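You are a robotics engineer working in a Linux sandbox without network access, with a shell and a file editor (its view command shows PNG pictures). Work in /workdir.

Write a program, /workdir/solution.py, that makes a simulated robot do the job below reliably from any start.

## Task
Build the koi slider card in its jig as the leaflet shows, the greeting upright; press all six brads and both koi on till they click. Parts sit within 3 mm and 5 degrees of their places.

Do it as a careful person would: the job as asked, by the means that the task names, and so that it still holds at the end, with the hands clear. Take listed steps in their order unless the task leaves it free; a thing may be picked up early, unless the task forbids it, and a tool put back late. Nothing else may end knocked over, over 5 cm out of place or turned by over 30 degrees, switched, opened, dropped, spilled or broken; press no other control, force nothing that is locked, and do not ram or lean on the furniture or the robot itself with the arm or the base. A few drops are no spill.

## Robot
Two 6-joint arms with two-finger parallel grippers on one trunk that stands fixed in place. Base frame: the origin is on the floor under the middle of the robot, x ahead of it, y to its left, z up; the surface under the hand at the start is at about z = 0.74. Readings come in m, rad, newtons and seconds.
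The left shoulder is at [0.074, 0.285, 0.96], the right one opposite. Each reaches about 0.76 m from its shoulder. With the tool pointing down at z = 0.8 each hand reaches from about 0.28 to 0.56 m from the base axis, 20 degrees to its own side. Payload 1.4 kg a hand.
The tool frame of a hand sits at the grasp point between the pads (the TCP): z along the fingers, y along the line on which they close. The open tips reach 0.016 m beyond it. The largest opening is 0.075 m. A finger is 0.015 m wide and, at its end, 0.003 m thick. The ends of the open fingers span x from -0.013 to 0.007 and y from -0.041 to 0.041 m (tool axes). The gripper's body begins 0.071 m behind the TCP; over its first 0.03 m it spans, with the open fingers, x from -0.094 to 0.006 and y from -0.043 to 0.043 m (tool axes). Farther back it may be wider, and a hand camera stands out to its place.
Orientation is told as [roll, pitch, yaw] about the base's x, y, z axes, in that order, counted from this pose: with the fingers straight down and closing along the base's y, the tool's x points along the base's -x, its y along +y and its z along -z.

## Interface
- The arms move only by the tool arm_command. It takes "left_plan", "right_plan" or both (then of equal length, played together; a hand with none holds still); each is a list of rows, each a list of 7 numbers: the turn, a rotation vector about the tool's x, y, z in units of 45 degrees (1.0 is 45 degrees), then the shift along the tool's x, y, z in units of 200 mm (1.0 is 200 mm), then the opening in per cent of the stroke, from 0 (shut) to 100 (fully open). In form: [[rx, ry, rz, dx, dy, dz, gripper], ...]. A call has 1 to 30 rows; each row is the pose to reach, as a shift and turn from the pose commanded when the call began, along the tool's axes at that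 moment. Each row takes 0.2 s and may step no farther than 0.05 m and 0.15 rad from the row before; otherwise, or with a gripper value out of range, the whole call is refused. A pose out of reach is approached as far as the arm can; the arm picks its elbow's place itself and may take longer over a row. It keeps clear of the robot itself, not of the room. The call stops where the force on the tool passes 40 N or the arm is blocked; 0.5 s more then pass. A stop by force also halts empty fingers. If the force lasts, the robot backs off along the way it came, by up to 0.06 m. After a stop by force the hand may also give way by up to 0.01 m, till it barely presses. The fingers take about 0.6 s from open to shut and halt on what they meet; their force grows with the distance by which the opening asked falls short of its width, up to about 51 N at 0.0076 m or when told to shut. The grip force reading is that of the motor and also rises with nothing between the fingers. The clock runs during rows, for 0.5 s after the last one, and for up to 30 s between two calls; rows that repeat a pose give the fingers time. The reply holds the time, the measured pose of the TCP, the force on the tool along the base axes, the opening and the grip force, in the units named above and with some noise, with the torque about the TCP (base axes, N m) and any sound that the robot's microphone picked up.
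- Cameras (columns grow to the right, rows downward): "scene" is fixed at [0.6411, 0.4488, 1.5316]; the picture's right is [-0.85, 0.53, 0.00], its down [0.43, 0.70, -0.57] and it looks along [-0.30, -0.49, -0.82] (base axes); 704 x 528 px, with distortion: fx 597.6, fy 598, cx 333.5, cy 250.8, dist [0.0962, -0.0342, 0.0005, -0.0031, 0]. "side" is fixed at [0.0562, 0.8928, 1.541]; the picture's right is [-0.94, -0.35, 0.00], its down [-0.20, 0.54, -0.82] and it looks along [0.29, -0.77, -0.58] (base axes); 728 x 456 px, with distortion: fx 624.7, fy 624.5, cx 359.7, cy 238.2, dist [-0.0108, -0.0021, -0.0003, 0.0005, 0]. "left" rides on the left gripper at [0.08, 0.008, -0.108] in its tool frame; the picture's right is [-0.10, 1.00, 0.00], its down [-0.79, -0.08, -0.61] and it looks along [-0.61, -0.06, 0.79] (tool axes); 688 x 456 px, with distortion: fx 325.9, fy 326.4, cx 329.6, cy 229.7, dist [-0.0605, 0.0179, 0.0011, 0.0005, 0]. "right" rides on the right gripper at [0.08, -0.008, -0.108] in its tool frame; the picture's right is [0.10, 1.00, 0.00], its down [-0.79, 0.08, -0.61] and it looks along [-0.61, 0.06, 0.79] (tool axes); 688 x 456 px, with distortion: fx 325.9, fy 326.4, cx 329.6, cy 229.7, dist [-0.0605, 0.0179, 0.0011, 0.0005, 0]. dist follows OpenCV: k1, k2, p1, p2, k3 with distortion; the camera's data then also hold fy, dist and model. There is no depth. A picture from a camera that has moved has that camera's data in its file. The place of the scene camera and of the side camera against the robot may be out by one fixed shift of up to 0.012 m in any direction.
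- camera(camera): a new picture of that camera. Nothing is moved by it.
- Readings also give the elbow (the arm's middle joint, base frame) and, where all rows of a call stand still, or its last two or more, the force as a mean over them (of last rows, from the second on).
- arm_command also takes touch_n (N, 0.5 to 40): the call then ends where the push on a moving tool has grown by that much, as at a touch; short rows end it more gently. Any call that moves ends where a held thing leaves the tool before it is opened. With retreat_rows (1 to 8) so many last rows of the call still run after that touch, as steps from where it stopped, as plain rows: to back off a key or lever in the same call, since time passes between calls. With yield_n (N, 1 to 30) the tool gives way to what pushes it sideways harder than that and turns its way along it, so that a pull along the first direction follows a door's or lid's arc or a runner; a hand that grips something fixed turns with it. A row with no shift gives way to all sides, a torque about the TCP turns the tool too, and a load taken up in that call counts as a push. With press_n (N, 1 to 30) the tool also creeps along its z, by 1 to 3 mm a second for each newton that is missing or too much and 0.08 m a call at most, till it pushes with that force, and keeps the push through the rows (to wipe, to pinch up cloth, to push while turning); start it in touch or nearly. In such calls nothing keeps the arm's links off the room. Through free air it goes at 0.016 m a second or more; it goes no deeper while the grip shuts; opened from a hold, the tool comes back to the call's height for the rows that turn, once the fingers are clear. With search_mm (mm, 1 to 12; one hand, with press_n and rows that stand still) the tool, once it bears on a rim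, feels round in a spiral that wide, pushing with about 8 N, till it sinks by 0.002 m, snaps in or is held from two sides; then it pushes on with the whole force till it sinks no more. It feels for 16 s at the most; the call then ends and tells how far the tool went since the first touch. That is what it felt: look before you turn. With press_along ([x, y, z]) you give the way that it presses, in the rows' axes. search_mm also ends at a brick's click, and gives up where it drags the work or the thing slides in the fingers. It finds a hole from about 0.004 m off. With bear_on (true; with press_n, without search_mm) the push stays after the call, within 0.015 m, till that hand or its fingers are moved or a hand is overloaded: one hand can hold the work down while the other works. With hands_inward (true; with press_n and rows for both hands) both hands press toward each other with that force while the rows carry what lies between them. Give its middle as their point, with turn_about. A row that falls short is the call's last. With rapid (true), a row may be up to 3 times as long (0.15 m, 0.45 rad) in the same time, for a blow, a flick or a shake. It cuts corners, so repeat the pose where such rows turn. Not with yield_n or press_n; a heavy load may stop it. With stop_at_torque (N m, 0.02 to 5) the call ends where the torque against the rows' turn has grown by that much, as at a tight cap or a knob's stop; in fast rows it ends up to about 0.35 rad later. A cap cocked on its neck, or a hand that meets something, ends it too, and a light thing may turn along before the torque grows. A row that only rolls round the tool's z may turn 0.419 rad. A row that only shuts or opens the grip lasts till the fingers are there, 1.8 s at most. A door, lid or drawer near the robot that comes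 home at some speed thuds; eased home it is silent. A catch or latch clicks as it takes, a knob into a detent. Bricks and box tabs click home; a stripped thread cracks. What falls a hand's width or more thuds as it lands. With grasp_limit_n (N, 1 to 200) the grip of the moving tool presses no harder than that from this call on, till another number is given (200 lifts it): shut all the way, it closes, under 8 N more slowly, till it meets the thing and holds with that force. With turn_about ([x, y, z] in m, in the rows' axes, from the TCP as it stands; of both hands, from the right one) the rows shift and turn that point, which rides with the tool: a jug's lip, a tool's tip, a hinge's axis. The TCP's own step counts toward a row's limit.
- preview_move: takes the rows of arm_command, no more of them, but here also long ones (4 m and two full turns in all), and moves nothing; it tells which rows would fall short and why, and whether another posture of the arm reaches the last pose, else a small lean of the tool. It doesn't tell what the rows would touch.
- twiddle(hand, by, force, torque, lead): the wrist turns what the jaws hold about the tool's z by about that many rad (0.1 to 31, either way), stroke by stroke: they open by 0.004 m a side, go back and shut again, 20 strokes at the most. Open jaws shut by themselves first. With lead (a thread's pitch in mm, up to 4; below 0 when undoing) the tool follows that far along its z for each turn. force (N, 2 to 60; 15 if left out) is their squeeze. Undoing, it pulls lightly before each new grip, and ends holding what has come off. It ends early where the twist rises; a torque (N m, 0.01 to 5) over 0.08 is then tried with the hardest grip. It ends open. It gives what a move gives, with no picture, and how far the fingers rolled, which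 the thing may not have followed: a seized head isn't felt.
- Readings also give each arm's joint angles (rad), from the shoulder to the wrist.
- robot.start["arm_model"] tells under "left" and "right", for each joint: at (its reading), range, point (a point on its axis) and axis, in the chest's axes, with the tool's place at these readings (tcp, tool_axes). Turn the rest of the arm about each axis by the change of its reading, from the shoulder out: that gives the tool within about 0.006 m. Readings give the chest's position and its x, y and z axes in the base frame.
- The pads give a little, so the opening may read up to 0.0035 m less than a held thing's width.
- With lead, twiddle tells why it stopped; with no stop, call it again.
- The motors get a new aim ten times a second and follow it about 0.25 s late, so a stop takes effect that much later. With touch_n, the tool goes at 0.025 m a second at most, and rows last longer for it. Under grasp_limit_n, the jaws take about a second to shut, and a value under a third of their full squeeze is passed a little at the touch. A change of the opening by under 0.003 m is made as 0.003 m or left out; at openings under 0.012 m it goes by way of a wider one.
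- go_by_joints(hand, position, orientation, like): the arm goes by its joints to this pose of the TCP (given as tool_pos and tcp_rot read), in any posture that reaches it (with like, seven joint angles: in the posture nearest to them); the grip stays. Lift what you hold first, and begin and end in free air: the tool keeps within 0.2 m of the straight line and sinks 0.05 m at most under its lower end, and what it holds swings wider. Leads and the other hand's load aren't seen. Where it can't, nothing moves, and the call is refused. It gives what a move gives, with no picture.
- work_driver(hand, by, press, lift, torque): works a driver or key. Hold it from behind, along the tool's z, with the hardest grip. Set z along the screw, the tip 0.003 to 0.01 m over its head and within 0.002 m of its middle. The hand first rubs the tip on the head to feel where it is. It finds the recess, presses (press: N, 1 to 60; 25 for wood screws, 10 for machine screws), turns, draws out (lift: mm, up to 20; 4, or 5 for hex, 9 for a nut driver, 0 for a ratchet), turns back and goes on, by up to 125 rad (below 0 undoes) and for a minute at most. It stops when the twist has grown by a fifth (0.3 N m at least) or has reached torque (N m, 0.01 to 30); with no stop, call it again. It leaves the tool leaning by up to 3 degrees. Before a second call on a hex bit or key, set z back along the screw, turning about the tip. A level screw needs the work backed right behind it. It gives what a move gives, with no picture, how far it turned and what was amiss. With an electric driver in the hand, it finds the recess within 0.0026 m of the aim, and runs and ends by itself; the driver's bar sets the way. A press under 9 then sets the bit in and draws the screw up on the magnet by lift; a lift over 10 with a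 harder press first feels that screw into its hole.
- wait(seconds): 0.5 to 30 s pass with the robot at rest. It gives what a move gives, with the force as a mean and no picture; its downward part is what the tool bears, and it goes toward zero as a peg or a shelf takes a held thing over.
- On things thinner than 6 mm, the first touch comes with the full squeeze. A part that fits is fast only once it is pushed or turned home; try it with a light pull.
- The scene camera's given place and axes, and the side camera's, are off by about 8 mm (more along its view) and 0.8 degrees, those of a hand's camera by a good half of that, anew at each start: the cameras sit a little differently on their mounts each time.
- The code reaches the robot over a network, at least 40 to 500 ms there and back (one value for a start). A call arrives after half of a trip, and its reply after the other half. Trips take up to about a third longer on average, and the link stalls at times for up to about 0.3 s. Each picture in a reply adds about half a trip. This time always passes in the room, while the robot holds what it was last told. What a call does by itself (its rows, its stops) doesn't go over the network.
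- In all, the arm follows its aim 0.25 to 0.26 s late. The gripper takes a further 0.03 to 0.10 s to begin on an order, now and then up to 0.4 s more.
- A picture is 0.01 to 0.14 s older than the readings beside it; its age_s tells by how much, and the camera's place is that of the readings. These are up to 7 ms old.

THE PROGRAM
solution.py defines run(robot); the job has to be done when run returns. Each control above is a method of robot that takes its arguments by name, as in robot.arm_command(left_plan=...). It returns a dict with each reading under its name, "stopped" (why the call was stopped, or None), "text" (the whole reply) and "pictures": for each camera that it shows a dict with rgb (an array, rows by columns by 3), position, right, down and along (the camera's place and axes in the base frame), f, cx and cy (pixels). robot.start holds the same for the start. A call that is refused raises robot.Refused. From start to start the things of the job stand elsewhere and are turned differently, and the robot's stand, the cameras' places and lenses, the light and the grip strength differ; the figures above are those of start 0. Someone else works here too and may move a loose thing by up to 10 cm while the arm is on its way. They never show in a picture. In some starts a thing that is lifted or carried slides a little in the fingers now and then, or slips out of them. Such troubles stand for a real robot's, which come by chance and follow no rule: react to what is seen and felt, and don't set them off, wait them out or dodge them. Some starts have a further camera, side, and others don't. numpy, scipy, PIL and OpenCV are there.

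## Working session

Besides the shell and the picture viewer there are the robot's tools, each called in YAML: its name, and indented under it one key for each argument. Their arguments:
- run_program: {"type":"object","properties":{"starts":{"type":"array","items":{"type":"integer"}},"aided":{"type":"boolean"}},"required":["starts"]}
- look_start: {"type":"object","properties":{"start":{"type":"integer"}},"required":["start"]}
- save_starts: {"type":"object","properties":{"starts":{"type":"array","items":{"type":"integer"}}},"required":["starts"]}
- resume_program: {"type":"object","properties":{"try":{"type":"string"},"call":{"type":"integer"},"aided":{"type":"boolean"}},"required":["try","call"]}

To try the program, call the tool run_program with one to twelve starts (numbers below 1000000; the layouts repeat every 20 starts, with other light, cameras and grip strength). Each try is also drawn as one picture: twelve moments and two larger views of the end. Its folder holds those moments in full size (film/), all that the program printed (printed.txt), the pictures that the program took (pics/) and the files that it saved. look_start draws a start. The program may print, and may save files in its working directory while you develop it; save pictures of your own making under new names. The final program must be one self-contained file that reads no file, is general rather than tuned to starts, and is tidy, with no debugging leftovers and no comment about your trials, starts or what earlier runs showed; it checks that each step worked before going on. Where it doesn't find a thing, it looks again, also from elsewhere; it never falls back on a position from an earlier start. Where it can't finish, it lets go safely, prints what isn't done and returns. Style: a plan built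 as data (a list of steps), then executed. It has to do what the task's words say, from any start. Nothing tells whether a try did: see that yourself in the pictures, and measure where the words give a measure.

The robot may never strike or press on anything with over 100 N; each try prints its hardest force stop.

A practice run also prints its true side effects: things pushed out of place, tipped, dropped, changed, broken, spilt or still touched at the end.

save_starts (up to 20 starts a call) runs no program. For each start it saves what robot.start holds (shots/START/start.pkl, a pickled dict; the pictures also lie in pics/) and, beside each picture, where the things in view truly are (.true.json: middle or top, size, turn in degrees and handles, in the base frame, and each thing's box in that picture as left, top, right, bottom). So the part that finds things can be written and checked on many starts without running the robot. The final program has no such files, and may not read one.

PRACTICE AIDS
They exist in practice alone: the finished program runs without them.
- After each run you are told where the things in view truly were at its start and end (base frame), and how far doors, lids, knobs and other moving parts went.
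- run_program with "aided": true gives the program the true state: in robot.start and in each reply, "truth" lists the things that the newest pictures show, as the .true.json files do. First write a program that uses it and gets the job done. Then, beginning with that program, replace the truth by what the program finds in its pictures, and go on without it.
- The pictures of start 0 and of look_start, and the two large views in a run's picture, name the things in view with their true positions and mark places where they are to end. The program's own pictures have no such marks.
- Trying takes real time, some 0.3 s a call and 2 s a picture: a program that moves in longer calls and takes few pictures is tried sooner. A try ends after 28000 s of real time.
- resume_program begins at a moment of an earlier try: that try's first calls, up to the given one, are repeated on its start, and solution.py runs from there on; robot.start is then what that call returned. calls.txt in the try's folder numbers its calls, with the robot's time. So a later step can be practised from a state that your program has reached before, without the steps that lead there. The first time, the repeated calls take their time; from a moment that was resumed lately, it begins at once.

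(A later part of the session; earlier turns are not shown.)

```bash
cd /workdir/src; cat e_scene.py
```

```text
# ---------------------------------------------------------------- finding things

@dataclass(frozen=True)
class Grip:
    width: float                 # between the pads
    tips: tuple = (-1.5, 0.45)   # how far over the part's underside the fingertips may end, best first
    offsets: tuple = (0,)        # where along the part's length their middle may be
    yaws: tuple = (90, 270)      # of the tool, in degrees
    cost: float = 0.0
    roll_cost: float = 0.0       # for a part that the pads of a rolled tool would cock


@dataclass(frozen=True)
class Kind:
    count: int
    turns: float                 # the turn after which it looks the same; 0 if round
    heights: tuple               # at which it may lie
    grips: list
    drop: float = 0.0            # how far over its seat it may be let go

    @property
    def width(self):
        return min(grip.width for grip in self.grips)

    @property
    def long(self):
        return len(self.grips[0].offsets) > 1


LOW, RACKED = (0, -BOARD_THICK), (RAIL_TOP, 0, -BOARD_THICK)
ALONG = (0, -22, 22, -32, 32, -45, 45, -60, 60)
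BESIDE_NOTCH = [Grip(42, offsets=(-29, 29, -45, 45, -60, 60))]
KINDS = {
    'strip': Kind(3, np.pi, RACKED, [Grip(16, offsets=ALONG)], 9),
    'mint band': Kind(1, 2 * np.pi, RACKED, BESIDE_NOTCH, 7),
    'teal band': Kind(1, np.pi, RACKED, BESIDE_NOTCH, 7),
    'blue band': Kind(1, 2 * np.pi, RACKED, BESIDE_NOTCH, 7),
    'banner': Kind(1, np.pi, RACKED, [Grip(20, offsets=ALONG)], 4),
    'lily pad': Kind(2, 0, RACKED, [Grip(33, yaws=tuple(np.linspace(90, 450, 14, endpoint=False)))], 4),
    'koi': Kind(2, 2 * np.pi, (8,) + LOW, [Grip(50, (3,), (3,), (0, 180)), Grip(23.6, (5,), (-2.5,), cost=1)]),
    'slider': Kind(2, 0, LOW, [Grip(10, (6.5,), roll_cost=4)]),
    'brad': Kind(6, 0, LOW, [Grip(14, (2.2, 3.3, 4.4))]),
}
WORK_AREA = ((BOARD_X[0] - 120, LEAFLET_FOOT), (BOARD_Y[0] - 120, BOARD_Y[1] + 120))
BRAD_AREA = ((WORK_AREA[0][0], LEAFLET_FOOT + 100), WORK_AREA[1])
BRAD_MIDDLE, OVERTURN = (0, 0, 4.5), frame((0, 0, BRAD_TOP), (np.pi, 0, 0))
# A brad stands, lies on its head, lies on its side or leans on an edge; each with how unlikely that is.
BRAD_RESTS = [(np.eye(3), 0), (turn((np.pi, 0, 0)), 3)] + [
    (turn((0, 0, yaw)) @ turn((slant, 0, 0)), odds)
    for slant, odds in ((np.pi / 2, 4), (0.7, 8)) for yaw in np.radians(np.arange(0, 360, 10))]
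# How a part may differ from a guess at its pose, if it lies level and if it rests on an edge.
LEVEL, TIPPED = spread(20, 20, 0.3, 0.002, 0.002, 0.3), spread(3, 3, 1, 0.12, 0.12, 0.05)
# Tool poses from which the left hand looks the board over: x, y, z, yaw, lean. The right mirrors them.
SURVEY = [(-60, 60, 190, 0, 0), (-130, 230, 170, 0, 0.2), (-40, 320, 130, 0, -0.25),
          (-40, 260, 150, 1.57, 0), (-40, 110, 130, 1.57, 0.3), (0, 20, 70, 1.57, -0.3),
          (-40, 90, 130, -1.57, -0.3), (0, -20, 70, -1.57, 0.3), (-150, 60, 70, -0.8, 0), (20, 60, 70, 0, -0.4)]


def lay_brad(outlines, heights, relief):
    """The misfit and the pose of the resting brad that suits these outlines best."""
    turns, odds = map(np.array, zip(*BRAD_RESTS))
    corners, found = turns @ SHAPES['brad'][0][0].T, []
    slope = np.vstack([weights @ normals for normals, _, weights in outlines])
    misses = np.vstack([weights @ (offsets - (normals @ corners).max(2)).T for normals, offsets, weights in outlines])
    for height in heights:
        z = height - corners[:, 2].min(1)
        rest = misses - slope[:, 2:] * z
        xy = np.linalg.lstsq(slope[:, :2], rest, rcond=None)[0]
        under = relief.at((xy.T + (turns @ BRAD_MIDDLE)[:, :2])[:, None] + ring(4)) - height
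        borne = (np.abs(under).min(1) < 1.5) & (under.max(1) < 2.5)
        misfit = ((slope[:, :2] @ xy - rest) ** 2).sum(0) / len(outlines) + odds + 20 * ~borne
        k = misfit.argmin()
        found.append((misfit[k], frame((*xy[:, k], z[k]), Rotation.from_matrix(turns[k]).as_rotvec())))
    return min(found, key=lambda option: option[0])


class Scene:
    """What lies where on the board, as the hands' cameras have shown it."""

    def __init__(self, robot):
        self.robot = robot
        self.arms = []
        self.arms += [Arm(robot, side, self.arms) for side in ('left', 'right')]
        self.jig = Thing('jig', jig(), np.eye(4))
        self.loose, self.built, self.glimpsed = [], [], []
        self.held, self.in_hand, self.working, self.lost = None, None, None, None

    @property
    def things(self):
        return [self.jig] + self.built + self.loose

    def park(self, arm):
        self.rise(arm, 110)
        arm.travel(arm.parking(arm.sign))

    def rise(self, arm, height):
        """Lifts the tool straight up to this height, or as near to it as the arm reaches.

        After a stop the robot's aim is known only once the hand hangs free again.
        """
        tool = arm.tool
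        goals = np.array([raised(tool, lift) for lift in np.arange(height - tool[2, 3], 2, -10)])
        if len(goals):
            reached = arm.solve(goals, arm.angles, arm.true)[1]
            if reached.any():
                arm.move(goals[reached][0])
        if arm.adrift:
            arm.play([arm.command] * 3)
            arm.command, arm.adrift = arm.reading, False
            self.rise(arm, height)

    def use(self, arm):
        if self.working not in (arm, None):
            self.park(self.working)
        self.working = arm

    def find_board(self):
        """Finds the card roughly; if the first pictures miss it, again with the arms drawn in."""
        pictures = self.robot.start['pictures']
        for _ in range(3):
            hits = []
            for picture in pictures.values():
                view = View(picture)
                view.pose = self.arms[0].stand @ view.pose
                hits.append(view.find_card(((50, 950), (-650, 650)), np.radians(np.arange(-40, 41, 4))))
            score, pose = max(hits, key=lambda hit: hit[0])
            located = score > 0.6
            for arm in self.arms:
                if located:
                    arm.stand = inv(pose) @ arm.stand
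                self.park(arm)
            if located:
                return
            pictures = {name: self.robot.camera(camera=name)['pictures'][name] for name in pictures}
        raise Trouble('the base card is not in sight')

    def look(self, arm, landmarks=()):
        """Takes a picture with the hand's camera and finds that camera's pose from what is fixed and the landmarks."""
        view = arm.picture()
        if arm.width > STROKE - 1 and len(arm.eyes) < 9:
            arm.sight_fingers(view)
        view.hide(arm.hand())
        view.hide(arm.ledge())
        expected, doubt = view.pose, arm.camera_doubt()
        if not arm.records:
            score, pose = view.find_card(((-220, 220), (-220, 220)), np.radians(np.arange(-12, 13, 2)))
            if score < 0.45:
                return None
            view.pose = inv(pose) @ view.pose
        self.follow_hand(arm)
        view.balance(self.things)
        unsure, first = 8 * np.sqrt(np.trace(doubt[:3, :3])), view.pose
        fixed = [thing for thing in (self.jig, *self.built, *landmarks) if thing is not self.held]
        reaches = [reach for reach in (25, 15, 9, 5) if reach < unsure] + [4, 3]
        fit = view.fit(self.things, fixed, view, doubt, reaches, expected)
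        if fit.support < 0.65:
            view.pose = first
            wider = view.fit(self.things, fixed, view, 6 * doubt, (20, 12, 7, 4, 3), expected)
            fit = wider if wider.support > fit.support + 0.08 else fit
        view.pose = fit.pose
        if fit.seen > 30 and fit.support > 0.5:
            arm.learn(fit)
        elif unsure > 20 or fit.seen > 100 and fit.support < 0.35:
            return None
        else:
            view.pose = expected
        self.follow_hand(arm)
        return view

    def follow_hand(self, arm):
        if self.held:
            self.held.pose = arm.tool @ self.in_hand

    def others(self, part):
        return [thing for thing in self.things if thing is not part]

    def around(self, part, margin, headroom):
        """The relief of all but the part. A band tips off its strip at a touch, so it counts as so much higher."""
        return Relief([replace(thing, pose=raised(thing.pose, headroom * thing.kind.endswith('band')))
                       for thing in self.others(part)], margin)

    def fit_part(self, view, part, doubt, reaches):
        if not KINDS[part.kind].turns:
            doubt = doubt * np.outer(*[(1, 1, 1, 0.1, 0.1, 0.001)] * 2)
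        return view.fit(self.others(part) + [part], [part], part, doubt, reaches)

    def measure(self, view, part, relief):
        """Fits a part to the picture, level at each height where it may lie and as it would settle; keeps the best."""
        start, points = frame(part.pose[:3, 3], (0, 0, np.arctan2(*part.pose[1::-1, 0]))), UNDERSIDES[part.kind]
        best = Fit(start, np.zeros((6, 6)), 0, 0.0)

        def air(pose):
            return (put(pose, points)[:, 2] - relief.at(put(pose, points))).min()

        def seen_at(pose, height):
            ray = put(pose, (0, 0, 3)) - view.pose[:3, 3]
            return moved(pose, ray * (height - pose[2, 3]) / ray[2])

        def guesses():
            heights = {*KINDS[part.kind].heights, round(start[2, 3] - air(start))}
            for height in sorted(heights, key=lambda height: abs(height - start[2, 3])):
                yield seen_at(start, height), LEVEL
            settled = relief.settle(seen_at(best.pose, relief.settle(best.pose, points)[2, 3]), points)
            if tilt(settled) > 0.04 and best.support > 0.25:
                yield settled, TIPPED
        for part.pose, doubt in guesses():
            fit = self.fit_part(view, part, doubt, (12, 6, 3, 3))
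            borne = abs(air(part.pose)) < 2.5
            if not borne:
                fit.support *= 0.7
            if fit.worth >= 1.05 * best.worth:
                best = fit
            if borne and fit.support > 0.9:
                break
        part.pose = best.pose
        if part.kind == 'banner' and self.sure(best) and view.reading_way(part.pose) < -0.05:
            part.pose = part.pose @ frame(vector=(0, 0, np.pi))
        return best

    @staticmethod
    def sure(fit):
        return (fit.seen >= 25 and fit.support > 0.65
                and np.linalg.eigvalsh(inv(inv(fit.information + inv(LEVEL))[:2, :2]))[0] > 2)

    def missing(self):
        kinds = [thing.kind for thing in self.things]
        return [name for name, kind in KINDS.items() if kinds.count(name) < kind.count]

    def update(self, view):
        """Measures the loose parts anew, forgets those that are gone and adds those not known yet."""
        self.update_brads(view)
        for part in [part for part in self.loose if part.kind != 'brad' and part is not self.held]:
            seen, before = len(view.edges(self.things, [part])[0]), part.pose
            if seen >= max(25, 0.5 * part.seen):
                fit = self.measure(view, part, Relief(self.others(part)))
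                if self.sure(fit):
                    part.seen = fit.seen
                else:
                    part.pose = before
                    if fit.support < 0.4 and seen >= 35:
                        self.loose.remove(part)
        for name in self.missing():
            if name != 'brad':
                self.discover(view, name)

    def update_brads(self, view):
        """Gives each outline of a brad to the known brad that it suits, or to a new one.

        One beyond the leaflet's foot may be a drawing: it counts only once three pictures agree on it.
        """
        brads = [part for part in self.loose + self.glimpsed if part.kind == 'brad' and part is not self.held]
        rest = [thing for thing in self.things if thing not in brads]
        relief, sighted, pinned = Relief(rest), [], [part for part in self.built if part.kind == 'brad']
        for place, outline in view.brads(rest):
            near = [brad for brad in brads if norm(brad.pose[:2, 3] - place[:2]) < 30 and brad not in sighted]
            heights = {*LOW, *relief.at(place + np.c_[ring(8), np.zeros(24)]).clip(None, 13)}
            options = [(*lay_brad(brad.outlines[-7:] + [outline], heights, relief), brad) for brad in near]
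            misfit, pose, brad = min(options, key=lambda option: option[0], default=(np.inf, None, None))
            if misfit > 45:
                (misfit, pose), brad = lay_brad([outline], heights, relief), Thing('brad', SHAPES['brad'], None)
            inside = all(low < at < high for at, (low, high) in zip(pose[:2, 3], BRAD_AREA))
            if misfit < 45 and inside and all(norm(gap(other.pose, pose)[:2]) > 9 for other in sighted + pinned):
                brad.pose = pose
                brad.outlines.append(outline)
                sighted.append(brad)
        for brad in [brad for brad in sighted if brad not in self.loose]:
            self.glimpsed = [other for other in self.glimpsed if other is not brad]
            if brad.pose[0, 3] > LEAFLET_FOOT and len(brad.outlines) < 3:
                self.glimpsed.append(brad)
            else:
                self.loose = [part for part in self.loose if part in sighted or part not in brads
                              or norm(gap(part.pose, brad.pose)[:2]) > 11] + [brad]

    def discover(self, view, name):
        kind = KINDS[name]
        grain, step = (2.5, 5) if kind.long else (1.5, 15)
        yaws = np.arange(-kind.turns / 2, kind.turns / 2 + 0.01, np.radians(step))
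        for pose in view.spot(SHAPES[name], self.things, kind.heights[0], WORK_AREA, yaws, grain):
            part = Thing(name, SHAPES[name], pose)
            fit = self.measure(view, part, Relief(self.things))
            before_robot = put(inv(self.arms[0].base), part.corners())[:, 0].min() > LEDGE_FRONT
            twins = view.draw([other for other in self.things if other.kind == name])[0] > 0
            if (self.sure(fit) and before_robot and name in self.missing()
                    and twins[view.draw([part])[0] > 0].mean() < 0.4):
                part.seen = fit.seen
                self.loose.append(part)

    def viewpoint(self, arm, x, y, z, yaw, lean):
        """The survey's pose, drawn in towards the shoulder as far as the arm needs."""
        pose = tool_pose((x, y * arm.sign, z), yaw * arm.sign, lean)
        inward = (put(arm.stand, arm.points[0] + (230, 0, 0)) - pose[:3, 3]) * (1, 1, 0)
        goals = [moved(pose, inward * share) for share in np.linspace(0, 1, 11)]
        angles, reached = arm.postures(goals)
        reached &= angles[:, 2] > Arm.EASY_BEND
        return goals[reached.argmax()] if reached.any() else None

    def views_of(self, point):
        """Yields pictures of a point from up to three sides."""
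        yaws = np.radians(np.arange(-180, 180, 30))
        relief, choices = Relief(self.things + [self.arms[0].ledge()], 5), []
        for arm, lean in itertools.product(self.arms, (0, -0.5, 0.5)):
            tools = aloft([tool_pose(point, yaw, lean) for yaw in yaws], OPEN_HAND, 60)
            tools[:, :2, 3] -= tools[:, :2, 2] * ((tools[:, 2, 3] - point[2]) / -tools[:, 2, 2])[:, None]
            costs = posture_costs(arm, tools, relief.room(tools, np.vstack([OPEN_HAND, SIGHT])) > 3)
            choices += [(cost + 2 * (arm is not self.working), yaw, arm, tool)
                        for cost, yaw, tool in zip(costs, yaws, tools) if cost < np.inf]
        for _ in range(3):
            if choices:
                _, yaw, arm, tool = min(choices, key=lambda choice: choice[0])
                choices = [(cost + 2 * max(np.cos(other - yaw), 0), other, arm, pose)
                           for cost, other, whose, pose in choices if whose is arm and pose is not tool]
                self.use(arm)
                self.rise(arm, 60)
                arm.opening = STROKE
                arm.travel(tool)
                view = self.look(arm)
                if view:
                    yield view

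    def look_around(self, point):
        for view in self.views_of(point):
            self.update(view)

    def survey(self, sought=None):
        """Looks the whole board over, or only till no part of the sought kind is missing."""
        self.glimpsed = []
        for arm in sorted(self.arms, key=lambda arm: arm is not self.working):
            self.use(arm)
            self.rise(arm, 70)
            arm.opening = STROKE
            for station in SURVEY:
                goal = self.viewpoint(arm, *station)
                if goal is not None:
                    arm.travel(goal)
                    view = self.look(arm)
                    if view and len(arm.records) > 1:
                        self.update(view)
                        if sought and sought not in self.missing():
                            return
```

```bash
cd /workdir/src; cat a_geo.py b_shapes.py; cat resume.py build.py sub.py
```

```text
"""Builds the koi slider card in its jig.

Lengths are in mm. The board's frame has its origin on the board under the middle of the card,
x away from the robot, y to its left and z up. Poses are 4 x 4 matrices.
"""
import itertools
from contextlib import suppress
from dataclasses import dataclass, field, replace

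import cv2
import numpy as np
from scipy.optimize import linprog
from scipy.spatial.transform import Rotation


# ---------------------------------------------------------------- frames

def turn(vector):
    vector = np.asarray(vector, float)
    return Rotation.from_rotvec(vector.reshape(-1, 3)).as_matrix().reshape(vector.shape + (3,))


def frame(place=(0, 0, 0), vector=(0, 0, 0)):
    pose = np.eye(4)
    pose[:3, :3], pose[:3, 3] = turn(vector), place
    return pose


def put(pose, points):
    return np.asarray(points, float) @ pose[:3, :3].T + pose[:3, 3]


def gap(a, b):
    """The shift and turn, along the outer axes, that take the poses a to the poses b."""
    between = b[..., :3, :3] @ np.swapaxes(a[..., :3, :3], -1, -2)
    vector = Rotation.from_matrix(between.reshape(-1, 3, 3)).as_rotvec()
    return np.concatenate([b[..., :3, 3] - a[..., :3, 3], vector.reshape(between.shape[:-1])], -1)


def moved(pose, step):
    """The pose shifted by step[:3] and, if given, turned about its own origin by step[3:]."""
    new = pose.copy()
    new[:3, 3] += step[:3]
    if len(step) == 6:
        new[:3, :3] = turn(step[3:]) @ pose[:3, :3]
    return new


def raised(pose, height):
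    return moved(pose, (0, 0, height))


def tilt(pose):
    return np.arccos(np.clip(pose[2, 2], -1, 1))


def spread(*sigmas):
    return np.diag(np.square(np.hstack(sigmas)))


inv, norm = np.linalg.inv, np.linalg.norm


# ---------------------------------------------------------------- shapes
# A shape is a list of convex solids, each a pair of its corners and its colour.

# The table and what shows through a hole may have any colour.
COLOURS = dict(any=(130, 137, 133), wood=(190, 165, 110), white=(226, 231, 214),
               blue=(68, 110, 179), teal=(59, 177, 175), mint=(150, 215, 172),
               amber=(248, 194, 120), black=(46, 49, 47), green=(76, 148, 65),
               orange=(222, 112, 45), peach=(225, 190, 135), shade=(125, 115, 90),
               brass=(150, 110, 31), gold=(150, 110, 30), finger=(52, 53, 49))
TABLE_HEIGHT = 740
BOARD_X, BOARD_Y, BOARD_THICK = (-210, 100), (-360, 360), 9
CARD_TOP, RAIL_TOP, PIN_TOP, BRAD_TOP = 3, 10, 19, 11.5
LEAFLET_FOOT, LEAFLET_SLOPE = 132, 0.45
ROWS = dict(far=44, middle=0, near=-44)
LANES = dict(far=22, near=-22)
PIN_Y = dict(left=74, right=-74)
WORD_GAPS = (33, 4, -18.3)       # along the banner's y, in "GO WITH THE FLOW"
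RACKS = (((-41, 89), -245), ((-195, 90), 245))


def prism(outline, low, high):
    return np.array([(x, y, z) for z in (low, high) for x, y in outline], float)


def block(xs, ys, low, high):
    return prism(list(itertools.product(xs, ys)), low, high)


def ring(radius, x=0, y=0):
    angle = np.arange(24) * np.pi / 12
    return np.c_[x + radius * np.cos(angle), y + radius * np.sin(angle)]


def lathe(profile, x=0, y=0):
    return np.vstack([np.c_[ring(radius, x, y), np.full(24, z)] for radius, z in profile])


def punched(solids, top):
    return solids + [(lathe([(2.4, top + 0.01)], 0, y), 'any') for y in PIN_Y.values()]


def band(colour, near, far):
    ends = [(block((-21, 21), (24.5 * s, 89 * s), 0, 3), colour) for s in (-1, 1)]
    return punched(ends + [(block((near, far), (-25, 25), 0, 3), colour)], 3)


def banner():
    halves = [[(0, -83.5), (10 * s, -87), (10 * s, 87), (0, 83.5)] for s in (-1, 1)]
    return punched([(prism(half, 0, 3), 'white') for half in halves], 3)


def koi():
    """Its origin is under the middle of its socket; its head points along -y."""
    body = np.array([(0.8, -22.2), (3.8, -20), (5.6, -17), (6.7, -13), (6.9, -8), (6.3, -3), (5.1, 3), (3.5, 9),
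                     (1.2, 18.2), (-1.9, 18.2), (-3.8, 14), (-5.1, 9), (-6, 3), (-5.9, -3), (-5.4, -8),
                     (-4.5, -13), (-3.2, -17), (-1.7, -20)])
    solids = [(prism(body, 9, 9.01), 'orange'), (prism(body * 1.03, 6, 9), 'peach'),
              (lathe([(7.5, 0), (7.5, 5.9)]), 'shade'),
              (prism(ring(1) * (3.1, 3.7) + (1.3, -7.5), 9, 9.02), 'white'),
              (prism(ring(1) * (2.5, 3.2) + (-1.1, 4.5), 9, 9.02), 'white')]
    for s in (-1, 1):
        tail = [(0, 16), (2.8 * s, 16.3), (7 * s, 22), (8.9 * s, 28.7), (0, 25.3)]
        fin = [(6 * s, -2), (11.8 * s, -0.8), (10.7 * s, -8), (6 * s, -10.5)]
        solids += [(prism(tail, 6, 8.9), 'peach'), (prism(fin, 6, 8.9), 'peach')]
    return solids


def card():
    top = CARD_TOP
    solids = [(block((-69, 69), (-92, 92), 0, top), 'white')]
    for x, colour in zip(ROWS.values(), ('mint', 'teal', 'blue')):
        solids.append((block((x - 12, x + 12), (-88, 88), top, top + 0.01), colour))
    for x in LANES.values():
        solids.append((prism(np.vstack([ring(8, x, 23), ring(8, x, -23)]), top, top + 0.01), 'amber'))
    return solids


def jig():
    """The board with all that is fixed on it."""
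    solids = [(block(BOARD_X, BOARD_Y, -BOARD_THICK, 0), 'wood')] + card()
    for s, t in itertools.product((-1, 1), repeat=2):
        solids += [(block((50 * s, 79 * s), (92.5 * t, 101 * t), 0, 7), 'wood'),
                   (block((69.5 * s, 79 * s), (71 * t, 101 * t), 0, 7), 'wood'),
                   (block((14 * s, 30 * s), (34.5 * t, 41 * t), CARD_TOP, 6.9), 'white')]
    for (xs, y), side in itertools.product(RACKS, (-45, 45)):
        solids.append((block(xs, (y + side - 4, y + side + 4), 0, RAIL_TOP), 'wood'))
    for x, y in itertools.product((-90, -160), (-190, -290)):
        solids.append((lathe([(11, 0), (11, 8)], x, y), 'wood'))
    for x, y in itertools.product(ROWS.values(), PIN_Y.values()):
        for low, high in ((CARD_TOP, 6.9), (6.9, 9.9), (9.9, 12.9)):
            solids.append((lathe([(2, low), (2, high)], x, y), 'brass'))
        solids.append((lathe([(2, 12.9), (2, 16), (0.6, PIN_TOP)], x, y), 'brass'))
    return solids


SHAPES = {
    'strip': punched([(block((-8, 8), (-85, 85), 0, 4), 'black')], 4),
    'mint band': band('mint', -15.3, 21),
    'teal band': band('teal', -15.3, 15.3),
    'blue band': band('blue', -21, 15.3),
    'banner': banner(),
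    'lily pad': [(lathe([(16.8, 0), (16.8, 3)]), 'green'), (lathe([(2.5, 3.01)]), 'any')],
    'slider': [(lathe([(13, 0), (13, 3)]), 'white'), (lathe([(5, 3), (5, 6.9)]), 'white'),
               (lathe([(5, 6.9), (5, 13)]), 'white')],
    'brad': [(lathe([(7, 0), (7, 7.8), (6, 9.8), (3.5, 11.1), (1, BRAD_TOP)]), 'gold')],
    'koi': koi(),
}

STROKE = 75
# Cuts through a finger in the tool's frame: z; x of the camera's side and of the flank;
# y of the outer face and of the flank's inner edge, both counted from the pad.
FINGER = np.array([(16, 5.4, -3.7, 2, 0), (15.06, 7.06, -5.43, 2.52, 0), (0.9, 6.77, -17.72, 5.24, 0),
                   (-11.45, 6.96, -28.85, 7.31, 0.77), (-28.8, 7.25, -42.4, 14.21, 1.4),
                   (-49, 7.22, -66, 22.74, 2), (-66, 9, -93, 28, 2.5)])
PAD_HALF, PAD_THICK, PAD_END = 7.5, 3, 16.5          # a square block within the rounded fingertip
BODY = [(block((-94, 8), (-45, 45), -100, -66), 'finger')]
CAMERA_CASE = ((63, -95), (80, -95), (97, -95), (104, -104), (111, -113), (77, -140))     # x and z of its outline
# Points on the camera's line of sight to the fingertips.
SIGHT = np.linspace((80, 0, -108), (24, 0, -24), 20)
# The plate on which both arms stand, in the robot's frame; it overhangs the table.
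LEDGE_FRONT, LEDGE_Z = 165, (785, 860)
LEDGE = [(block((0, LEDGE_FRONT), (-440, 440), *LEDGE_Z), 'finger')]


def fingers(opening):
    cuts = [[(near, 0, z), (near, outer, z), (flank, max(outer, inner), z), (flank, inner, z)]
            for z, near, flank, outer, inner in FINGER]
    return [((np.array(a + b) + (0, opening / 2, 0)) * (1, s, 1), 'finger')
            for a, b in zip(cuts, cuts[1:]) for s in (-1, 1)]


def hand_points(opening):
    """Points all over the fingers, the gripper's body and its camera, in the tool's frame."""
    levels = np.r_[PAD_END, 13:-12:-3, -16:-67:-10]
    flanks, outers = (np.interp(-levels, -FINGER[:, 0], FINGER[:, i]) for i in (2, 3))
    points = [(x, s * (opening / 2 + y), z) for z, flank, outer in zip(levels, flanks, outers)
              for x in np.linspace(PAD_HALF, min(flank, -PAD_HALF), 6)
              for y in (0, max(outer, PAD_THICK)) for s in (-1, 1)]
    points += itertools.product(np.linspace(-114, 10, 6), (-45, 0, 45), (-68, -100))
    points += [(x, y, z) for x, z in CAMERA_CASE for y in range(-30, 31, 10)]
    return np.array(points, float)


OPEN_HAND = hand_points(STROKE)


@dataclass(eq=False)
class Thing:
    kind: str
    solids: list
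    pose: np.ndarray
    seen: int = 0                                    # how many edge points its last measure rested on
    outlines: list = field(default_factory=list)     # of a brad, since it was last moved
    doubts: int = 0                                  # signs that a brad, which looks upright, is on its head

    def corners(self):
        return put(self.pose, np.vstack([corners for corners, _ in self.solids]))

    def layer(self, corners):
        """The height by which one of its solids is drawn over others; a slight tilt does not reorder them."""
        up = (0, 0, 1) if self.pose[2, 2] > 0.9 else self.pose[2, :3]
        return self.pose[2, 3] + (corners @ up).max()


class Relief:
    """How high things stand over each mm of the table, widened by a margin.

    The leaflet's ends are not known, but a part that lies beyond its foot shows a narrow bay of free table.
    """
    CORNER = np.array([-450, -600])

    def __init__(self, things, margin=0, part=None):
        self.cells, self.feet = np.full((1200, 800), -BOARD_THICK, np.float32), np.full(1200, LEAFLET_FOOT)
        if part:
            x, y, _ = part.corners().T
            bay = abs(np.arange(1200) + self.CORNER[1] - y.mean()) < np.ptp(y) / 2 + 28
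            self.feet[bay] = max(LEAFLET_FOOT, x.max() + 10)
        solids = [put(thing.pose, corners) for thing in things for corners, _ in thing.solids]
        for corners in sorted(solids, key=lambda corners: corners[:, 2].max()):
            flat = ((corners[:, :2] - self.CORNER) * 16).astype(np.int32)
            cv2.fillConvexPoly(self.cells, cv2.convexHull(flat), corners[:, 2].max(), shift=4)
        self.cells = cv2.dilate(self.cells, cv2.getStructuringElement(cv2.MORPH_ELLIPSE, (2 * margin + 1,) * 2))

    def index(self, points):
        index = np.clip(np.rint(points[..., :2] - self.CORNER).astype(int), 0, (799, 1199))
        return index[..., 1], index[..., 0]

    def at(self, points):
        return self.cells[self.index(points)]

    def settle(self, pose, points):
        """How a level part with these points on its underside would come to rest: its middle as low as can be."""
        lifts = self.at(put(pose, points)) - points[:, 2]
        bounds = [(None, None), (-0.6, 0.6), (-0.6, 0.6)]
        height, x, y = linprog((1, 0, 0), -np.insert(points[:, :2], 0, 1, 1), -lifts, bounds=bounds).x
        return raised(pose, height - pose[2, 3]) @ frame(vector=np.arctan((y, -x, 0)))

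    def room(self, poses, points):
        """How far these points clear everything at each pose, the leaning leaflet included."""
        points = np.einsum('nij,kj->nki', poses[:, :3, :3], points) + poses[:, None, :3, 3]
        rows, columns = self.index(points)
        leaflet = (points[..., 0] - self.feet[rows]) / LEAFLET_SLOPE - BOARD_THICK
        return (points[..., 2] - np.maximum(self.cells[rows, columns], leaflet)).min(1)


def underside(solids):
    """Points all over the lower faces of a shape, a little inside its outline."""
    grid = np.array(list(itertools.product(range(-20, 21, 2), range(-88, 89, 2), [0])), float)
    grid[:, 2] = -Relief([Thing('mirrored', solids, np.diag([0.9, 0.9, -1, 1]))]).at(grid)
    return grid[grid[:, 2] < BOARD_THICK - 1]


UNDERSIDES = {name: underside(solids) for name, solids in SHAPES.items()}
import sys,pickle,zlib,base64,os
d,k=sys.argv[1],int(sys.argv[2]); last=int(sys.argv[3]) if len(sys.argv)>3 else 99; first=int(sys.argv[4]) if len(sys.argv)>4 else k
n,b=pickle.load(open(f'/workdir/runs/{d}/states.pkl','rb'))[k]
total=len([l for l in open(f'/workdir/runs/{d}/calls.txt') if l.split() and l.split()[0].rstrip(':.').isdigit()]); own=len(pickle.load(open(f'/workdir/runs/{d}/rec.pkl','rb'))[1]) if os.path.exists(f'/workdir/runs/{d}/rec.pkl') else total
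open('/workdir/tmp/x_blob.py','w').write(f"FIRST,LAST={first},{last}\nBLOB={base64.b64encode(zlib.compress(b))!r}\n")
os.system('cd /workdir/src; python3 build.py ../tmp/dev.py ../tmp/x_job.py ../tmp/x_blob.py '+' '.join(sys.argv[5:])); print('resume at call',n+total-own,total,own)
import sys,glob
def core(): return ''.join(open(f).read() for f in sorted(glob.glob('/workdir/src/[a-r]_*.py')))
if __name__=='__main__':
    s=core(); open('/workdir/tmp/core.py','w').write(s)
    for f in sys.argv[1:]: s+='\n\n'+open(f).read()
    open('/workdir/solution.py','w').write(s)
def sub(f,a,b,n=1):
    f=f if f.startswith('/') else '/workdir/src/'+f
    s=open(f).read(); assert s.count(a)>=1,('MISSING',f,a); assert n!=1 or s.count(a)==1,('MANY',f,a); open(f,'w').write(s.replace(a,b))
def between(f,a,b,new):
    f=f if f.startswith('/') else '/workdir/src/'+f
    s=open(f).read(); i=s.index(a); j=s.index(b,i) if b else len(s); open(f,'w').write(s[:i]+new+s[j:])
```

```bash
cd /workdir/src; cat c_view.py; cat ../tmp/sl1.py ../tmp/tk2.py ../tmp/x_res285.py
```

```text
# ---------------------------------------------------------------- pictures

def colour_gap(a, b):
    """How far apart two colours are, squared; brightness counts for less than hue."""
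    d = np.log(a + 12) - np.log(b + 12)
    mean = d.mean(-1)
    return ((d - mean[..., None]) ** 2).sum(-1) / 0.16 ** 2 + (mean / 0.5) ** 2


def warmth(colours):
    """Gold mirrors its surroundings and lies in its own shadow: only this ratio sets it off."""
    return np.log((colours[..., 0] + 4) / (colours[..., 2] + 4))


def stencil(solids, names, yaw, grain, half):
    """A turned shape from above: each cell holds the number of its colour among the names."""
    cells = np.zeros((2 * half + 1,) * 2, np.uint8)
    for corners, colour in sorted(solids, key=lambda solid: solid[0][:, 2].max()):
        if colour in names:
            flat = (put(frame(vector=(0, 0, yaw)), corners)[:, :2] / grain + half) * 16
            cv2.fillConvexPoly(cells, cv2.convexHull(flat.astype(np.int32)), names.index(colour) + 1, shift=4)
    return cells


@dataclass
class Fit:
    pose: np.ndarray
    information: np.ndarray
    seen: int
    support: float

    @property
    def worth(self):
        return self.support * self.seen / (self.seen + 5)


class View:
    """A picture, freed of distortion, with its camera's pose in the board's frame."""
    MARGIN, NEAR = 20, 15
    INDEPENDENT = 50             # neighbouring edge points err alike: no more than so many count

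    def __init__(self, picture):
        self.focal = np.array([picture['f'], picture.get('fy', picture['f'])])
        self.centre = np.array([picture['cx'], picture['cy']]) + self.MARGIN
        lens = np.diag([*self.focal, 1.0])
        ideal = lens.copy()
        lens[:2, 2], ideal[:2, 2] = self.centre - self.MARGIN, self.centre
        rows, columns = picture['rgb'].shape[:2]
        u, v = cv2.initUndistortRectifyMap(
            lens, np.array(picture.get('dist', [0] * 5), float), None, ideal,
            (columns + 2 * self.MARGIN, rows + 2 * self.MARGIN), cv2.CV_32FC1)
        smooth = cv2.GaussianBlur(picture['rgb'].astype(np.float32), (0, 0), 0.7)
        self.image = cv2.remap(smooth, u, v, cv2.INTER_CUBIC, borderMode=cv2.BORDER_REPLICATE).clip(0)
        self.hidden = (u < 1) | (v < 1) | (u > columns - 2) | (v > rows - 2)
        self.pose = frame(np.array(picture['position']) * 1000, Rotation.from_matrix(
            np.array([picture['right'], picture['down'], picture['along']]).T).as_rotvec())

    def pixels(self, local):
        return local[..., :2] / np.maximum(local[..., 2:], 1) * self.focal + self.centre

    def project(self, points):
        return self.pixels(put(inv(self.pose), points))

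    def sample(self, layer, pixels, mode=cv2.INTER_NEAREST):
        pixels = pixels.astype(np.float32)
        return cv2.remap(layer, pixels[..., 0], pixels[..., 1], mode, borderMode=cv2.BORDER_REPLICATE)

    def outline(self, local):
        """The corners on the outline of a convex solid, all in the camera's frame."""
        front = local[:, 2] > self.NEAR
        if not front.any():
            return local[:0]
        if not front.all():
            a, b = local[front][:, None], local[~front][None]
            cut = a + (b - a) * (a[..., 2:] - self.NEAR) / (a[..., 2:] - b[..., 2:])
            local = np.vstack([local[front], cut.reshape(-1, 3)])
        return local[cv2.convexHull(self.pixels(local).astype(np.float32), returnPoints=False)[:, 0]]

    def draw(self, things):
        """The number of the solid that each pixel should show, and these solids, lowest first."""
        solids = [(corners, colour, thing) for thing in things for corners, colour in thing.solids]
        solids.sort(key=lambda solid: solid[2].layer(solid[0]))
        numbers, drawn, to_camera = np.zeros(self.hidden.shape, np.uint8), [], inv(self.pose)
        for corners, colour, thing in solids:
            outline = self.outline(put(to_camera @ thing.pose, corners))
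            if len(outline) > 2:
                drawn.append((outline, colour, thing))
                cv2.fillConvexPoly(numbers, (self.pixels(outline) * 16).astype(np.int32), len(drawn), shift=4)
        colours = np.array([COLOURS['any']] + [COLOURS[solid[1]] for solid in drawn], np.float32)
        return numbers, drawn, colours

    def hide(self, thing):
        self.hidden |= cv2.dilate(self.draw([thing])[0], np.ones((5, 5))) > 0

    def balance(self, things):
        """Scales the colours so that the board has its known colour."""
        numbers, _, colours = self.draw(things)
        wood = (colours == COLOURS['wood']).all(1)[numbers] & ~self.hidden
        if wood.sum() > 3000:
            self.image *= np.float32(COLOURS['wood']) / np.median(self.image[wood], 0)

    def edges(self, things, wanted):
        """Points on the visible outlines of the wanted things, their normals and the colours within and without."""
        numbers, drawn, colours = self.draw(things)
        points, normals, own = [np.zeros((0, 3))], [np.zeros((0, 2))], []
        for number, (a, _, thing) in enumerate(drawn, 1):
            if thing in wanted:
                b = np.roll(a, -1, 0)
                length = norm(b - a, axis=1)
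                counts = length / np.clip(length / 8, 1 if len(wanted) == 1 else 2, 5)
                ends = np.cumsum(counts)
                at = np.arange(0.5, ends[-1])
                k = np.searchsorted(ends, at)
                points.append(b[k] - (b - a)[k] * ((ends[k] - at) / counts[k])[:, None])
                along = (self.pixels(b) - self.pixels(a))[k]
                normals.append(along[:, ::-1] * (1, -1) / norm(along, axis=1)[:, None])
                own += [number] * len(k)
        points, normals, own = np.vstack(points), np.vstack(normals), np.array(own, int)
        if not len(own):
            return points, normals, points, points
        probes = self.pixels(points)[:, None] + normals[:, None] * np.array([-3, -1.5, 2, 3.5])[:, None]
        there = self.sample(numbers, probes)
        inner, outer = colours[own], colours[there[:, 2]]
        plain = there[:, 2] == there[:, 3]
        keep = ((there[:, 0] == own) & (there[:, 1] == own) & (there[:, 2:].max(1) < own)
                & (plain | (len(wanted) == 1)) & (colour_gap(inner, outer) > 1.5) & (norm(points, axis=1) < 520)
                & ~self.sample(self.hidden.view(np.uint8), probes).any(1))
        outer[~plain] = COLOURS['any']
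        return put(self.pose, points[keep]), normals[keep], inner[keep], outer[keep]

    def seek(self, pixels, normals, inner, outer, reach):
        """How far along its normal each edge lies in the picture; nan where there is none."""
        along = np.arange(-reach - 3, reach + 3.01, 0.5)
        profile = self.sample(self.image, pixels[:, None] + normals[:, None] * along[:, None],
                              cv2.INTER_CUBIC).clip(0)
        unit = inner / norm(inner, axis=1)[:, None]
        hue = outer - unit * (outer * unit).sum(1)[:, None]
        by_hue = (norm(hue, axis=1) > 25) & (np.minimum(inner.sum(1), outer.sum(1)) > 200)
        shadowed = profile[:, abs(along - 1) < 3].sum(2).min(1) < 0.55 * np.minimum(inner.sum(1), outer.sum(1))
        hue -= 0.2 * unit * (norm(hue, axis=1) * shadowed)[:, None]
        way = np.where(by_hue[:, None], hue, outer - inner)
        change, along = (profile[:, 2:] - profile[:, :-2])[:, 4:-4], along[5:-5]
        known = [(side != COLOURS['any']).any(1)[:, None] for side in (inner, outer)]
        way = way / (norm(way, axis=1)[:, None] + 1e-6)
        slope = np.where(known[0] & known[1], np.einsum('ijk,ik->ij', change, way), norm(change, axis=2))
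        unlike = (colour_gap(profile[:, :-10], inner[:, None]) * known[0]
                  + colour_gap(profile[:, 10:], outer[:, None]) * known[1])
        gold = (inner == COLOURS['gold']).all(1)
        warm = warmth(profile[gold]).clip(None, 1.45)
        slope[gold] = 60 * (warm[:, :-2] - warm[:, 2:])[:, 4:-4]
        unlike[gold] = 40 * ((1.1 - warm[:, :-10]).clip(0) ** 2 + (warm[:, 10:] - 0.9).clip(0) ** 2)
        score = slope * np.exp(-0.15 * unlike - 0.5 * (along / reach) ** 2)
        peak = (slope[:, 1:-1] >= slope[:, :-2]) & (slope[:, 1:-1] > slope[:, 2:])
        k, i = (score[:, 1:-1] * peak).argmax(1) + 1, np.arange(len(pixels))
        before, at, after = slope[i, k - 1], slope[i, k], slope[i, k + 1]
        offset = along[k] + 0.25 * (before - after) / np.minimum(before - 2 * at + after, -1e-6)
        return np.where(peak[i, k - 1] & (score[i, k] > 2), offset, np.nan)

    def fit(self, things, wanted, mover, doubt, reaches, prior=None):
        """Moves the mover (a thing or this view) till the wanted things' edges match the picture."""
        prior = mover.pose if prior is None else prior
        weight, sign = inv(doubt), -1 if mover is self else 1
        fit = Fit(mover.pose, np.zeros((6, 6)), 0, 0.0)
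        for reach in reaches:
            points, normals, inner, outer = self.edges(things, wanted)
            if len(points) < 6:
                return Fit(mover.pose, np.zeros((6, 6)), len(points), 0.0)
            pixels = self.project(points)
            offset = self.seek(pixels, normals, inner, outer, reach)
            found = ~np.isnan(offset)
            normals, goal = normals[found], (pixels + normals * offset[:, None])[found]
            own = put(inv(mover.pose), points[found])
            for scale in np.geomspace(reach / 2, max(reach / 6, 0.5), 5):
                where = points[found] if mover is self else put(mover.pose, own)
                local = put(inv(self.pose), where)
                error = ((self.pixels(local) - goal) * normals).sum(1)
                flat = normals * self.focal / local[:, 2:]
                slope = np.c_[flat, -(flat * local[:, :2]).sum(1) / local[:, 2]] @ self.pose[:3, :3].T
                slope = sign * np.c_[slope, np.cross(where - mover.pose[:3, 3], slope)]
                trust = 1 / (1 + (error / scale) ** 2) / (2 * scale) ** 2 / (1 + len(error) / self.INDEPENDENT)
                # Blur may swell or shrink an outline as a whole; that tells nothing of the pose.
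                weighted = (slope - trust @ slope / (trust.sum() + 3)).T * trust
                information = weighted @ slope
                step = np.linalg.solve(information + weight, weight @ gap(mover.pose, prior) - weighted @ error)
                mover.pose = moved(mover.pose, step)
            matched = np.abs(error) < 1.2 * np.maximum(1, 120 / local[:, 2])
            fit = Fit(mover.pose, information, len(points), matched.sum() / len(points))
        return fit

    def shows_brad(self, pose):
        core = put(pose, lathe([(4, 3), (4, 8)]))
        return (warmth(self.sample(self.image, self.project(core)[None])) > 1).mean() > 0.3

    def shows_hole(self, pose):
        """Whether the top of a brad that seems to stand is an even face round a dark hole."""
        middles = np.array(list(itertools.product(np.arange(-3, 3.1, 0.5), repeat=2)))[:, None]

        def light(*radii):
            points = put(pose, np.insert(middles + np.vstack([ring(radius) for radius in radii]), 2, BRAD_TOP, 2))
            logs = np.log(self.sample(self.image, self.project(points), cv2.INTER_LINEAR).mean(2) + 8)
            return np.median(logs, 1), abs(logs - np.median(logs, 1, keepdims=True)).mean(1)
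        face, uneven = light(4.4, 5.4)
        return (face - np.minimum(light(1.3)[0], light(2.3)[0]) - 5 * uneven).max() > 0.3

    def brads(self, known):
        """Yields each patch of gold that is the size of a brad and none of the known things: its place and outline."""
        gold = cv2.morphologyEx(np.uint8(warmth(self.image) > 1), cv2.MORPH_OPEN, np.ones((3, 3)))
        numbers, drawn, _ = self.draw(known)
        explained = np.array([False] + [thing.kind in ('brad', 'koi') for _, _, thing in drawn])[numbers]
        rim = cv2.morphologyEx(np.uint8(numbers > 0), cv2.MORPH_GRADIENT, np.ones((7, 7)))
        _, _, sizes, middles = cv2.connectedComponentsWithStats(gold)
        for middle in middles[1:][sizes[1:, 4] > 40]:
            ray = self.pose[:3, :3] @ (*(middle - self.centre) / self.focal, 1)
            depth = -self.pose[2, 3] / ray[2]
            if 50 < depth < 400 and not explained[int(middle[1]), int(middle[0])]:
                outline = self.tangents(middle, depth / self.focal[0], rim)
                if outline:
                    yield self.pose[:3, 3] + depth * ray, outline

    def tangents(self, middle, grain, rim):
        """Planes that touch the patch of gold round this pixel: their normals, offsets and weights; or None.

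        Those on the board's rim count for little, as it may cut the patch off.
        """
        grid = np.arange(-14, 14.1, 0.2)
        pixels = middle + np.stack(np.meshgrid(grid, grid), -1) / grain
        colours = self.sample(self.image, pixels, cv2.INTER_CUBIC).clip(0)
        gold = warmth(colours) > 1
        labels = cv2.connectedComponents(np.uint8(gold))[1]
        blob = gold & (labels == np.bincount(labels[45:-45, 45:-45].ravel(), gold[45:-45, 45:-45].ravel()).argmax())
        unclear = self.sample(self.hidden.view(np.uint8), pixels) > 0
        unclear[[0, -1]] = unclear[:, [0, -1]] = True
        if not 80 < blob.sum() * 0.2 ** 2 < 380 or unclear[cv2.dilate(np.uint8(blob), np.ones((7, 7))) > 0].any():
            return None
        red, green, _ = np.median(colours[blob], 0)
        if red > 1.65 * green:
            return None
        ways = ring(1)
        touches = pixels[blob][(pixels[blob] @ ways.T).argmax(0)]
        normals = np.c_[ways, -((touches - self.centre) / self.focal * ways).sum(1)] @ self.pose[:3, :3].T
        normals /= norm(normals, axis=1)[:, None]
        own = 0.7 * grain + 3.0 * self.sample(rim, touches[None])[0]
        doubt = np.diag(own ** 2) + 0.5 ** 2 * normals @ normals.T + grain ** 2
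        return normals, normals @ self.pose[:3, 3], inv(np.linalg.cholesky(doubt))

    def reading_way(self, pose):
        """Above 0 if the gaps between the banner's words lie as this pose has it, below 0 if the other way round."""
        ys = np.arange(-60, 60.1, 0.5)
        pixels = self.project(put(pose, np.stack(np.broadcast_arrays(np.linspace(-3, 3, 13), ys[:, None], 3), -1)))
        if self.sample(self.hidden.view(np.uint8), pixels).any():
            return 0.0
        light = np.log(self.sample(self.image, pixels, cv2.INTER_LINEAR).mean((1, 2)) + 1)
        spaces = np.convolve(light, np.ones(7) / 7, 'same') - np.convolve(light, np.ones(25) / 25, 'same')
        places = np.multiply.outer((1, -1), WORD_GAPS)[:, None] + np.arange(-4, 4.1, 0.5)[:, None]
        forward, backward = np.interp(places, ys, spaces).mean(2).max(1)
        return forward - backward

    def plan_view(self, area, height, grain):
        """A grid on a level plane: its x and y, its pixels, their colours and which are in sight."""
        xs, ys = (np.arange(low, high, grain) for low, high in area)
        pixels = self.project(np.stack(np.broadcast_arrays(xs, ys[:, None], height), -1))
        return (xs, ys, pixels, self.sample(self.image, pixels, cv2.INTER_LINEAR),
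                self.sample(self.hidden.view(np.uint8), pixels) == 0)

    def find_card(self, area, yaws):
        """How well and where the bare card matches best, whatever the light."""
        def hues(colours):
            logs = np.log(np.float32(colours) + 12)
            return logs - 0.7 * logs.mean(-1, keepdims=True)
        xs, ys, _, seen, visible = self.plan_view(area, CARD_TOP, 3)
        seen[~visible] = np.median(seen[visible], 0) if visible.any() else 0
        names, half, hits = ['white', 'mint', 'teal', 'blue', 'amber'], 42, []
        palette = hues([COLOURS[name] for name in ['wood'] + names])
        for yaw in yaws:
            score = cv2.matchTemplate(hues(seen), palette[stencil(card(), names, yaw, 3, half)], cv2.TM_CCOEFF_NORMED)
            _, best, _, (i, j) = cv2.minMaxLoc(score * visible[half:-half, half:-half])
            hits.append((best, frame((xs[i + half], ys[j + half], 0), (0, 0, yaw))))
        return max(hits, key=lambda hit: hit[0])

    def spot(self, solids, known, height, area, yaws, grain):
        """Poses at which a level shape explains the picture better than the known things, best first."""
        corners = np.vstack([corners for corners, _ in solids])
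        xs, ys, pixels, seen, visible = self.plan_view(area, height + corners[:, 2].mean(), grain)
        numbers, _, colours = self.draw(known)
        expected = colours[self.sample(numbers, pixels)]
        unexplained = np.minimum(colour_gap(seen, expected), 8)
        names = list(dict.fromkeys(colour for _, colour in solids if colour not in ('any', 'shade', 'peach')))
        evidence = []
        for colour in np.float32([COLOURS[name] for name in names]):
            gain = unexplained - np.minimum(colour_gap(seen, colour), 8)
            evidence.append(np.clip(gain / np.clip(colour_gap(expected, colour), 1.5, 5), -1, 1) * visible)
        half, scores = int((norm(corners[:, :2], axis=1).max() + 8) / grain), []
        for yaw in yaws:
            shape = stencil(solids, names, yaw, grain, half)
            inner, outer = (cv2.dilate(shape, np.ones((2 * int(mm / grain) + 1,) * 2)) > 0 for mm in (3, 7))
            around = np.float32(outer & ~inner)
            score = -cv2.filter2D(evidence[0].clip(0), -1, around / around.sum())
            for number, layer in enumerate(evidence, 1):
                score += cv2.filter2D(layer, -1, np.float32(shape == number) / np.count_nonzero(shape))
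            scores.append(score)
        best, which = np.max(scores, 0), np.argmax(scores, 0)
        peaks = np.argwhere((best == cv2.dilate(best, np.ones((int(14 / grain),) * 2))) & (best > 0.25))
        return [frame((xs[i], ys[j], height), (0, 0, yaws[which[j, i]]))
                for j, i in sorted(peaks, key=lambda peak: -best[tuple(peak)])[:10]]

"""gather (view, things) at each update of a resumed run"""
from rp import *
import numpy as np
d='/workdir/runs/'+sys.argv[1]; out=[]
m=types.ModuleType('sol'); sys.modules['sol']=m; exec(compile(open(d+'/solution.py').read(),'solution.py','exec'),m.__dict__)
up=m.Scene.update
def update(s,v):
    out.append(dict(n=m.REC.n,cam=v.pose.copy(),focal=v.focal,centre=v.centre,image=v.image.astype(np.float16),hidden=v.hidden.copy(),built=[(t.kind,t.pose.copy()) for t in s.built],loose=[(t.kind,t.pose.copy()) for t in s.loose]))
    up(s,v)
m.Scene.update=update
try: m.run(Replay(d))
except End: pass
pickle.dump(out,open('sl_'+sys.argv[1]+'.pkl','wb')); print(len(out))
import pickle,glob,numpy as np,cv2
from core import *
R=sum((pickle.load(open(f,'rb')) for f in sorted(glob.glob('tk_0*.pkl'))),[])
np.set_printoptions(precision=2,suppress=True,linewidth=170)
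JIG=Thing('jig',jig(),np.eye(4))
def view(r):
    v=View.__new__(View); v.pose,v.focal,v.centre,v.image,v.hidden=r['cam'],r['focal'],r['centre'],r['image'],r['hidden']; return v
def things(r): return [JIG if k=='jig' else Thing(k,SHAPES[k],p) for k,p in r['things']]
def fit(r,pose,doubt,reaches):
    part=Thing('brad',SHAPES['brad'],pose); A=r['across']; doubt=A@doubt@A.T*np.outer(*[(1,1,1,0.1,0.1,0.001)]*2)
    return view(r).fit(things(r)+[part],[part],part,doubt,reaches)
def mid(T): return put(T,BRAD_MIDDLE)
def lat(r,pose): return put(inv(r['t1']),mid(pose))[1]
def centred(r,pose): return moved(pose,-lat(r,pose)*r['t1'][:3,1])
if __name__=='__main__':
    rows=[]
    for r in R:
        a=fit(r,raised(r['p0'],1),GRIPPED,(6,3,3))
        c=centred(r,raised(r['p0'],1))
        b=fit(r,c,spread(0.8,0.3,1,0.004,0.004,0.03),(6,3,3))
        b2=fit(r,c,spread(0.8,0.7,1,0.004,0.004,0.03),(6,3,3))
        b3=fit(r,c,spread(1.2,0.4,1.2,0.004,0.004,0.03),(8,5,3,3))
        last=r['later'][-1] if r['later'] else None
        ck=put(r['click'],BRAD_MIDDLE) if 'click' in r else np.full(3,np.nan)
        rows.append([a.support,b.support,b2.support,b3.support,lat(r,r['p0']),lat(r,a.pose),lat(r,b.pose),lat(r,b2.pose),lat(last,last['p1']) if last else np.nan,ck[1]])
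        if min(rows[-1][:4])<0.45: print(r['d'][-3:],r['n'],np.array(rows[-1]),'tilt %.1f'%tilt(r['p0']))
    rows=np.array(rows); print(len(rows)); print(np.nanmean(rows,0)); print(np.nanstd(rows,0)); print(np.nanpercentile(rows,[0,5,25,50,95,100],axis=0))
def resumed(robot):
    global S,OFF
    S,OFF=_U(io.BytesIO(zlib.decompress(base64.b64decode(BLOB)))).load()
    for t in S.things[1:]: t.solids=SHAPES[t.kind]
    for a in S.arms: a.reply=robot.start; a.command=a.reading; a.local=np.eye(4); a.opening=STROKE
    S.loose=[t for t in S.loose if t.kind!='slider']; S.working=S.arms[1]
    S.look_around(np.array([-15.,0,0]))
    for t in S.loose:
        if t.kind=='slider': log('   known',t.kind,p6(t.pose),t.seen,tru(t))
    if LAST==4:
        S.working=S.arms[0]; S.park(S.arms[1]); S.look_around(np.array([-15.,0,0])); S.survey(); return
    for step in PLAN[FIRST:LAST]:
        if not S.do(step): print('not done',step); break
```

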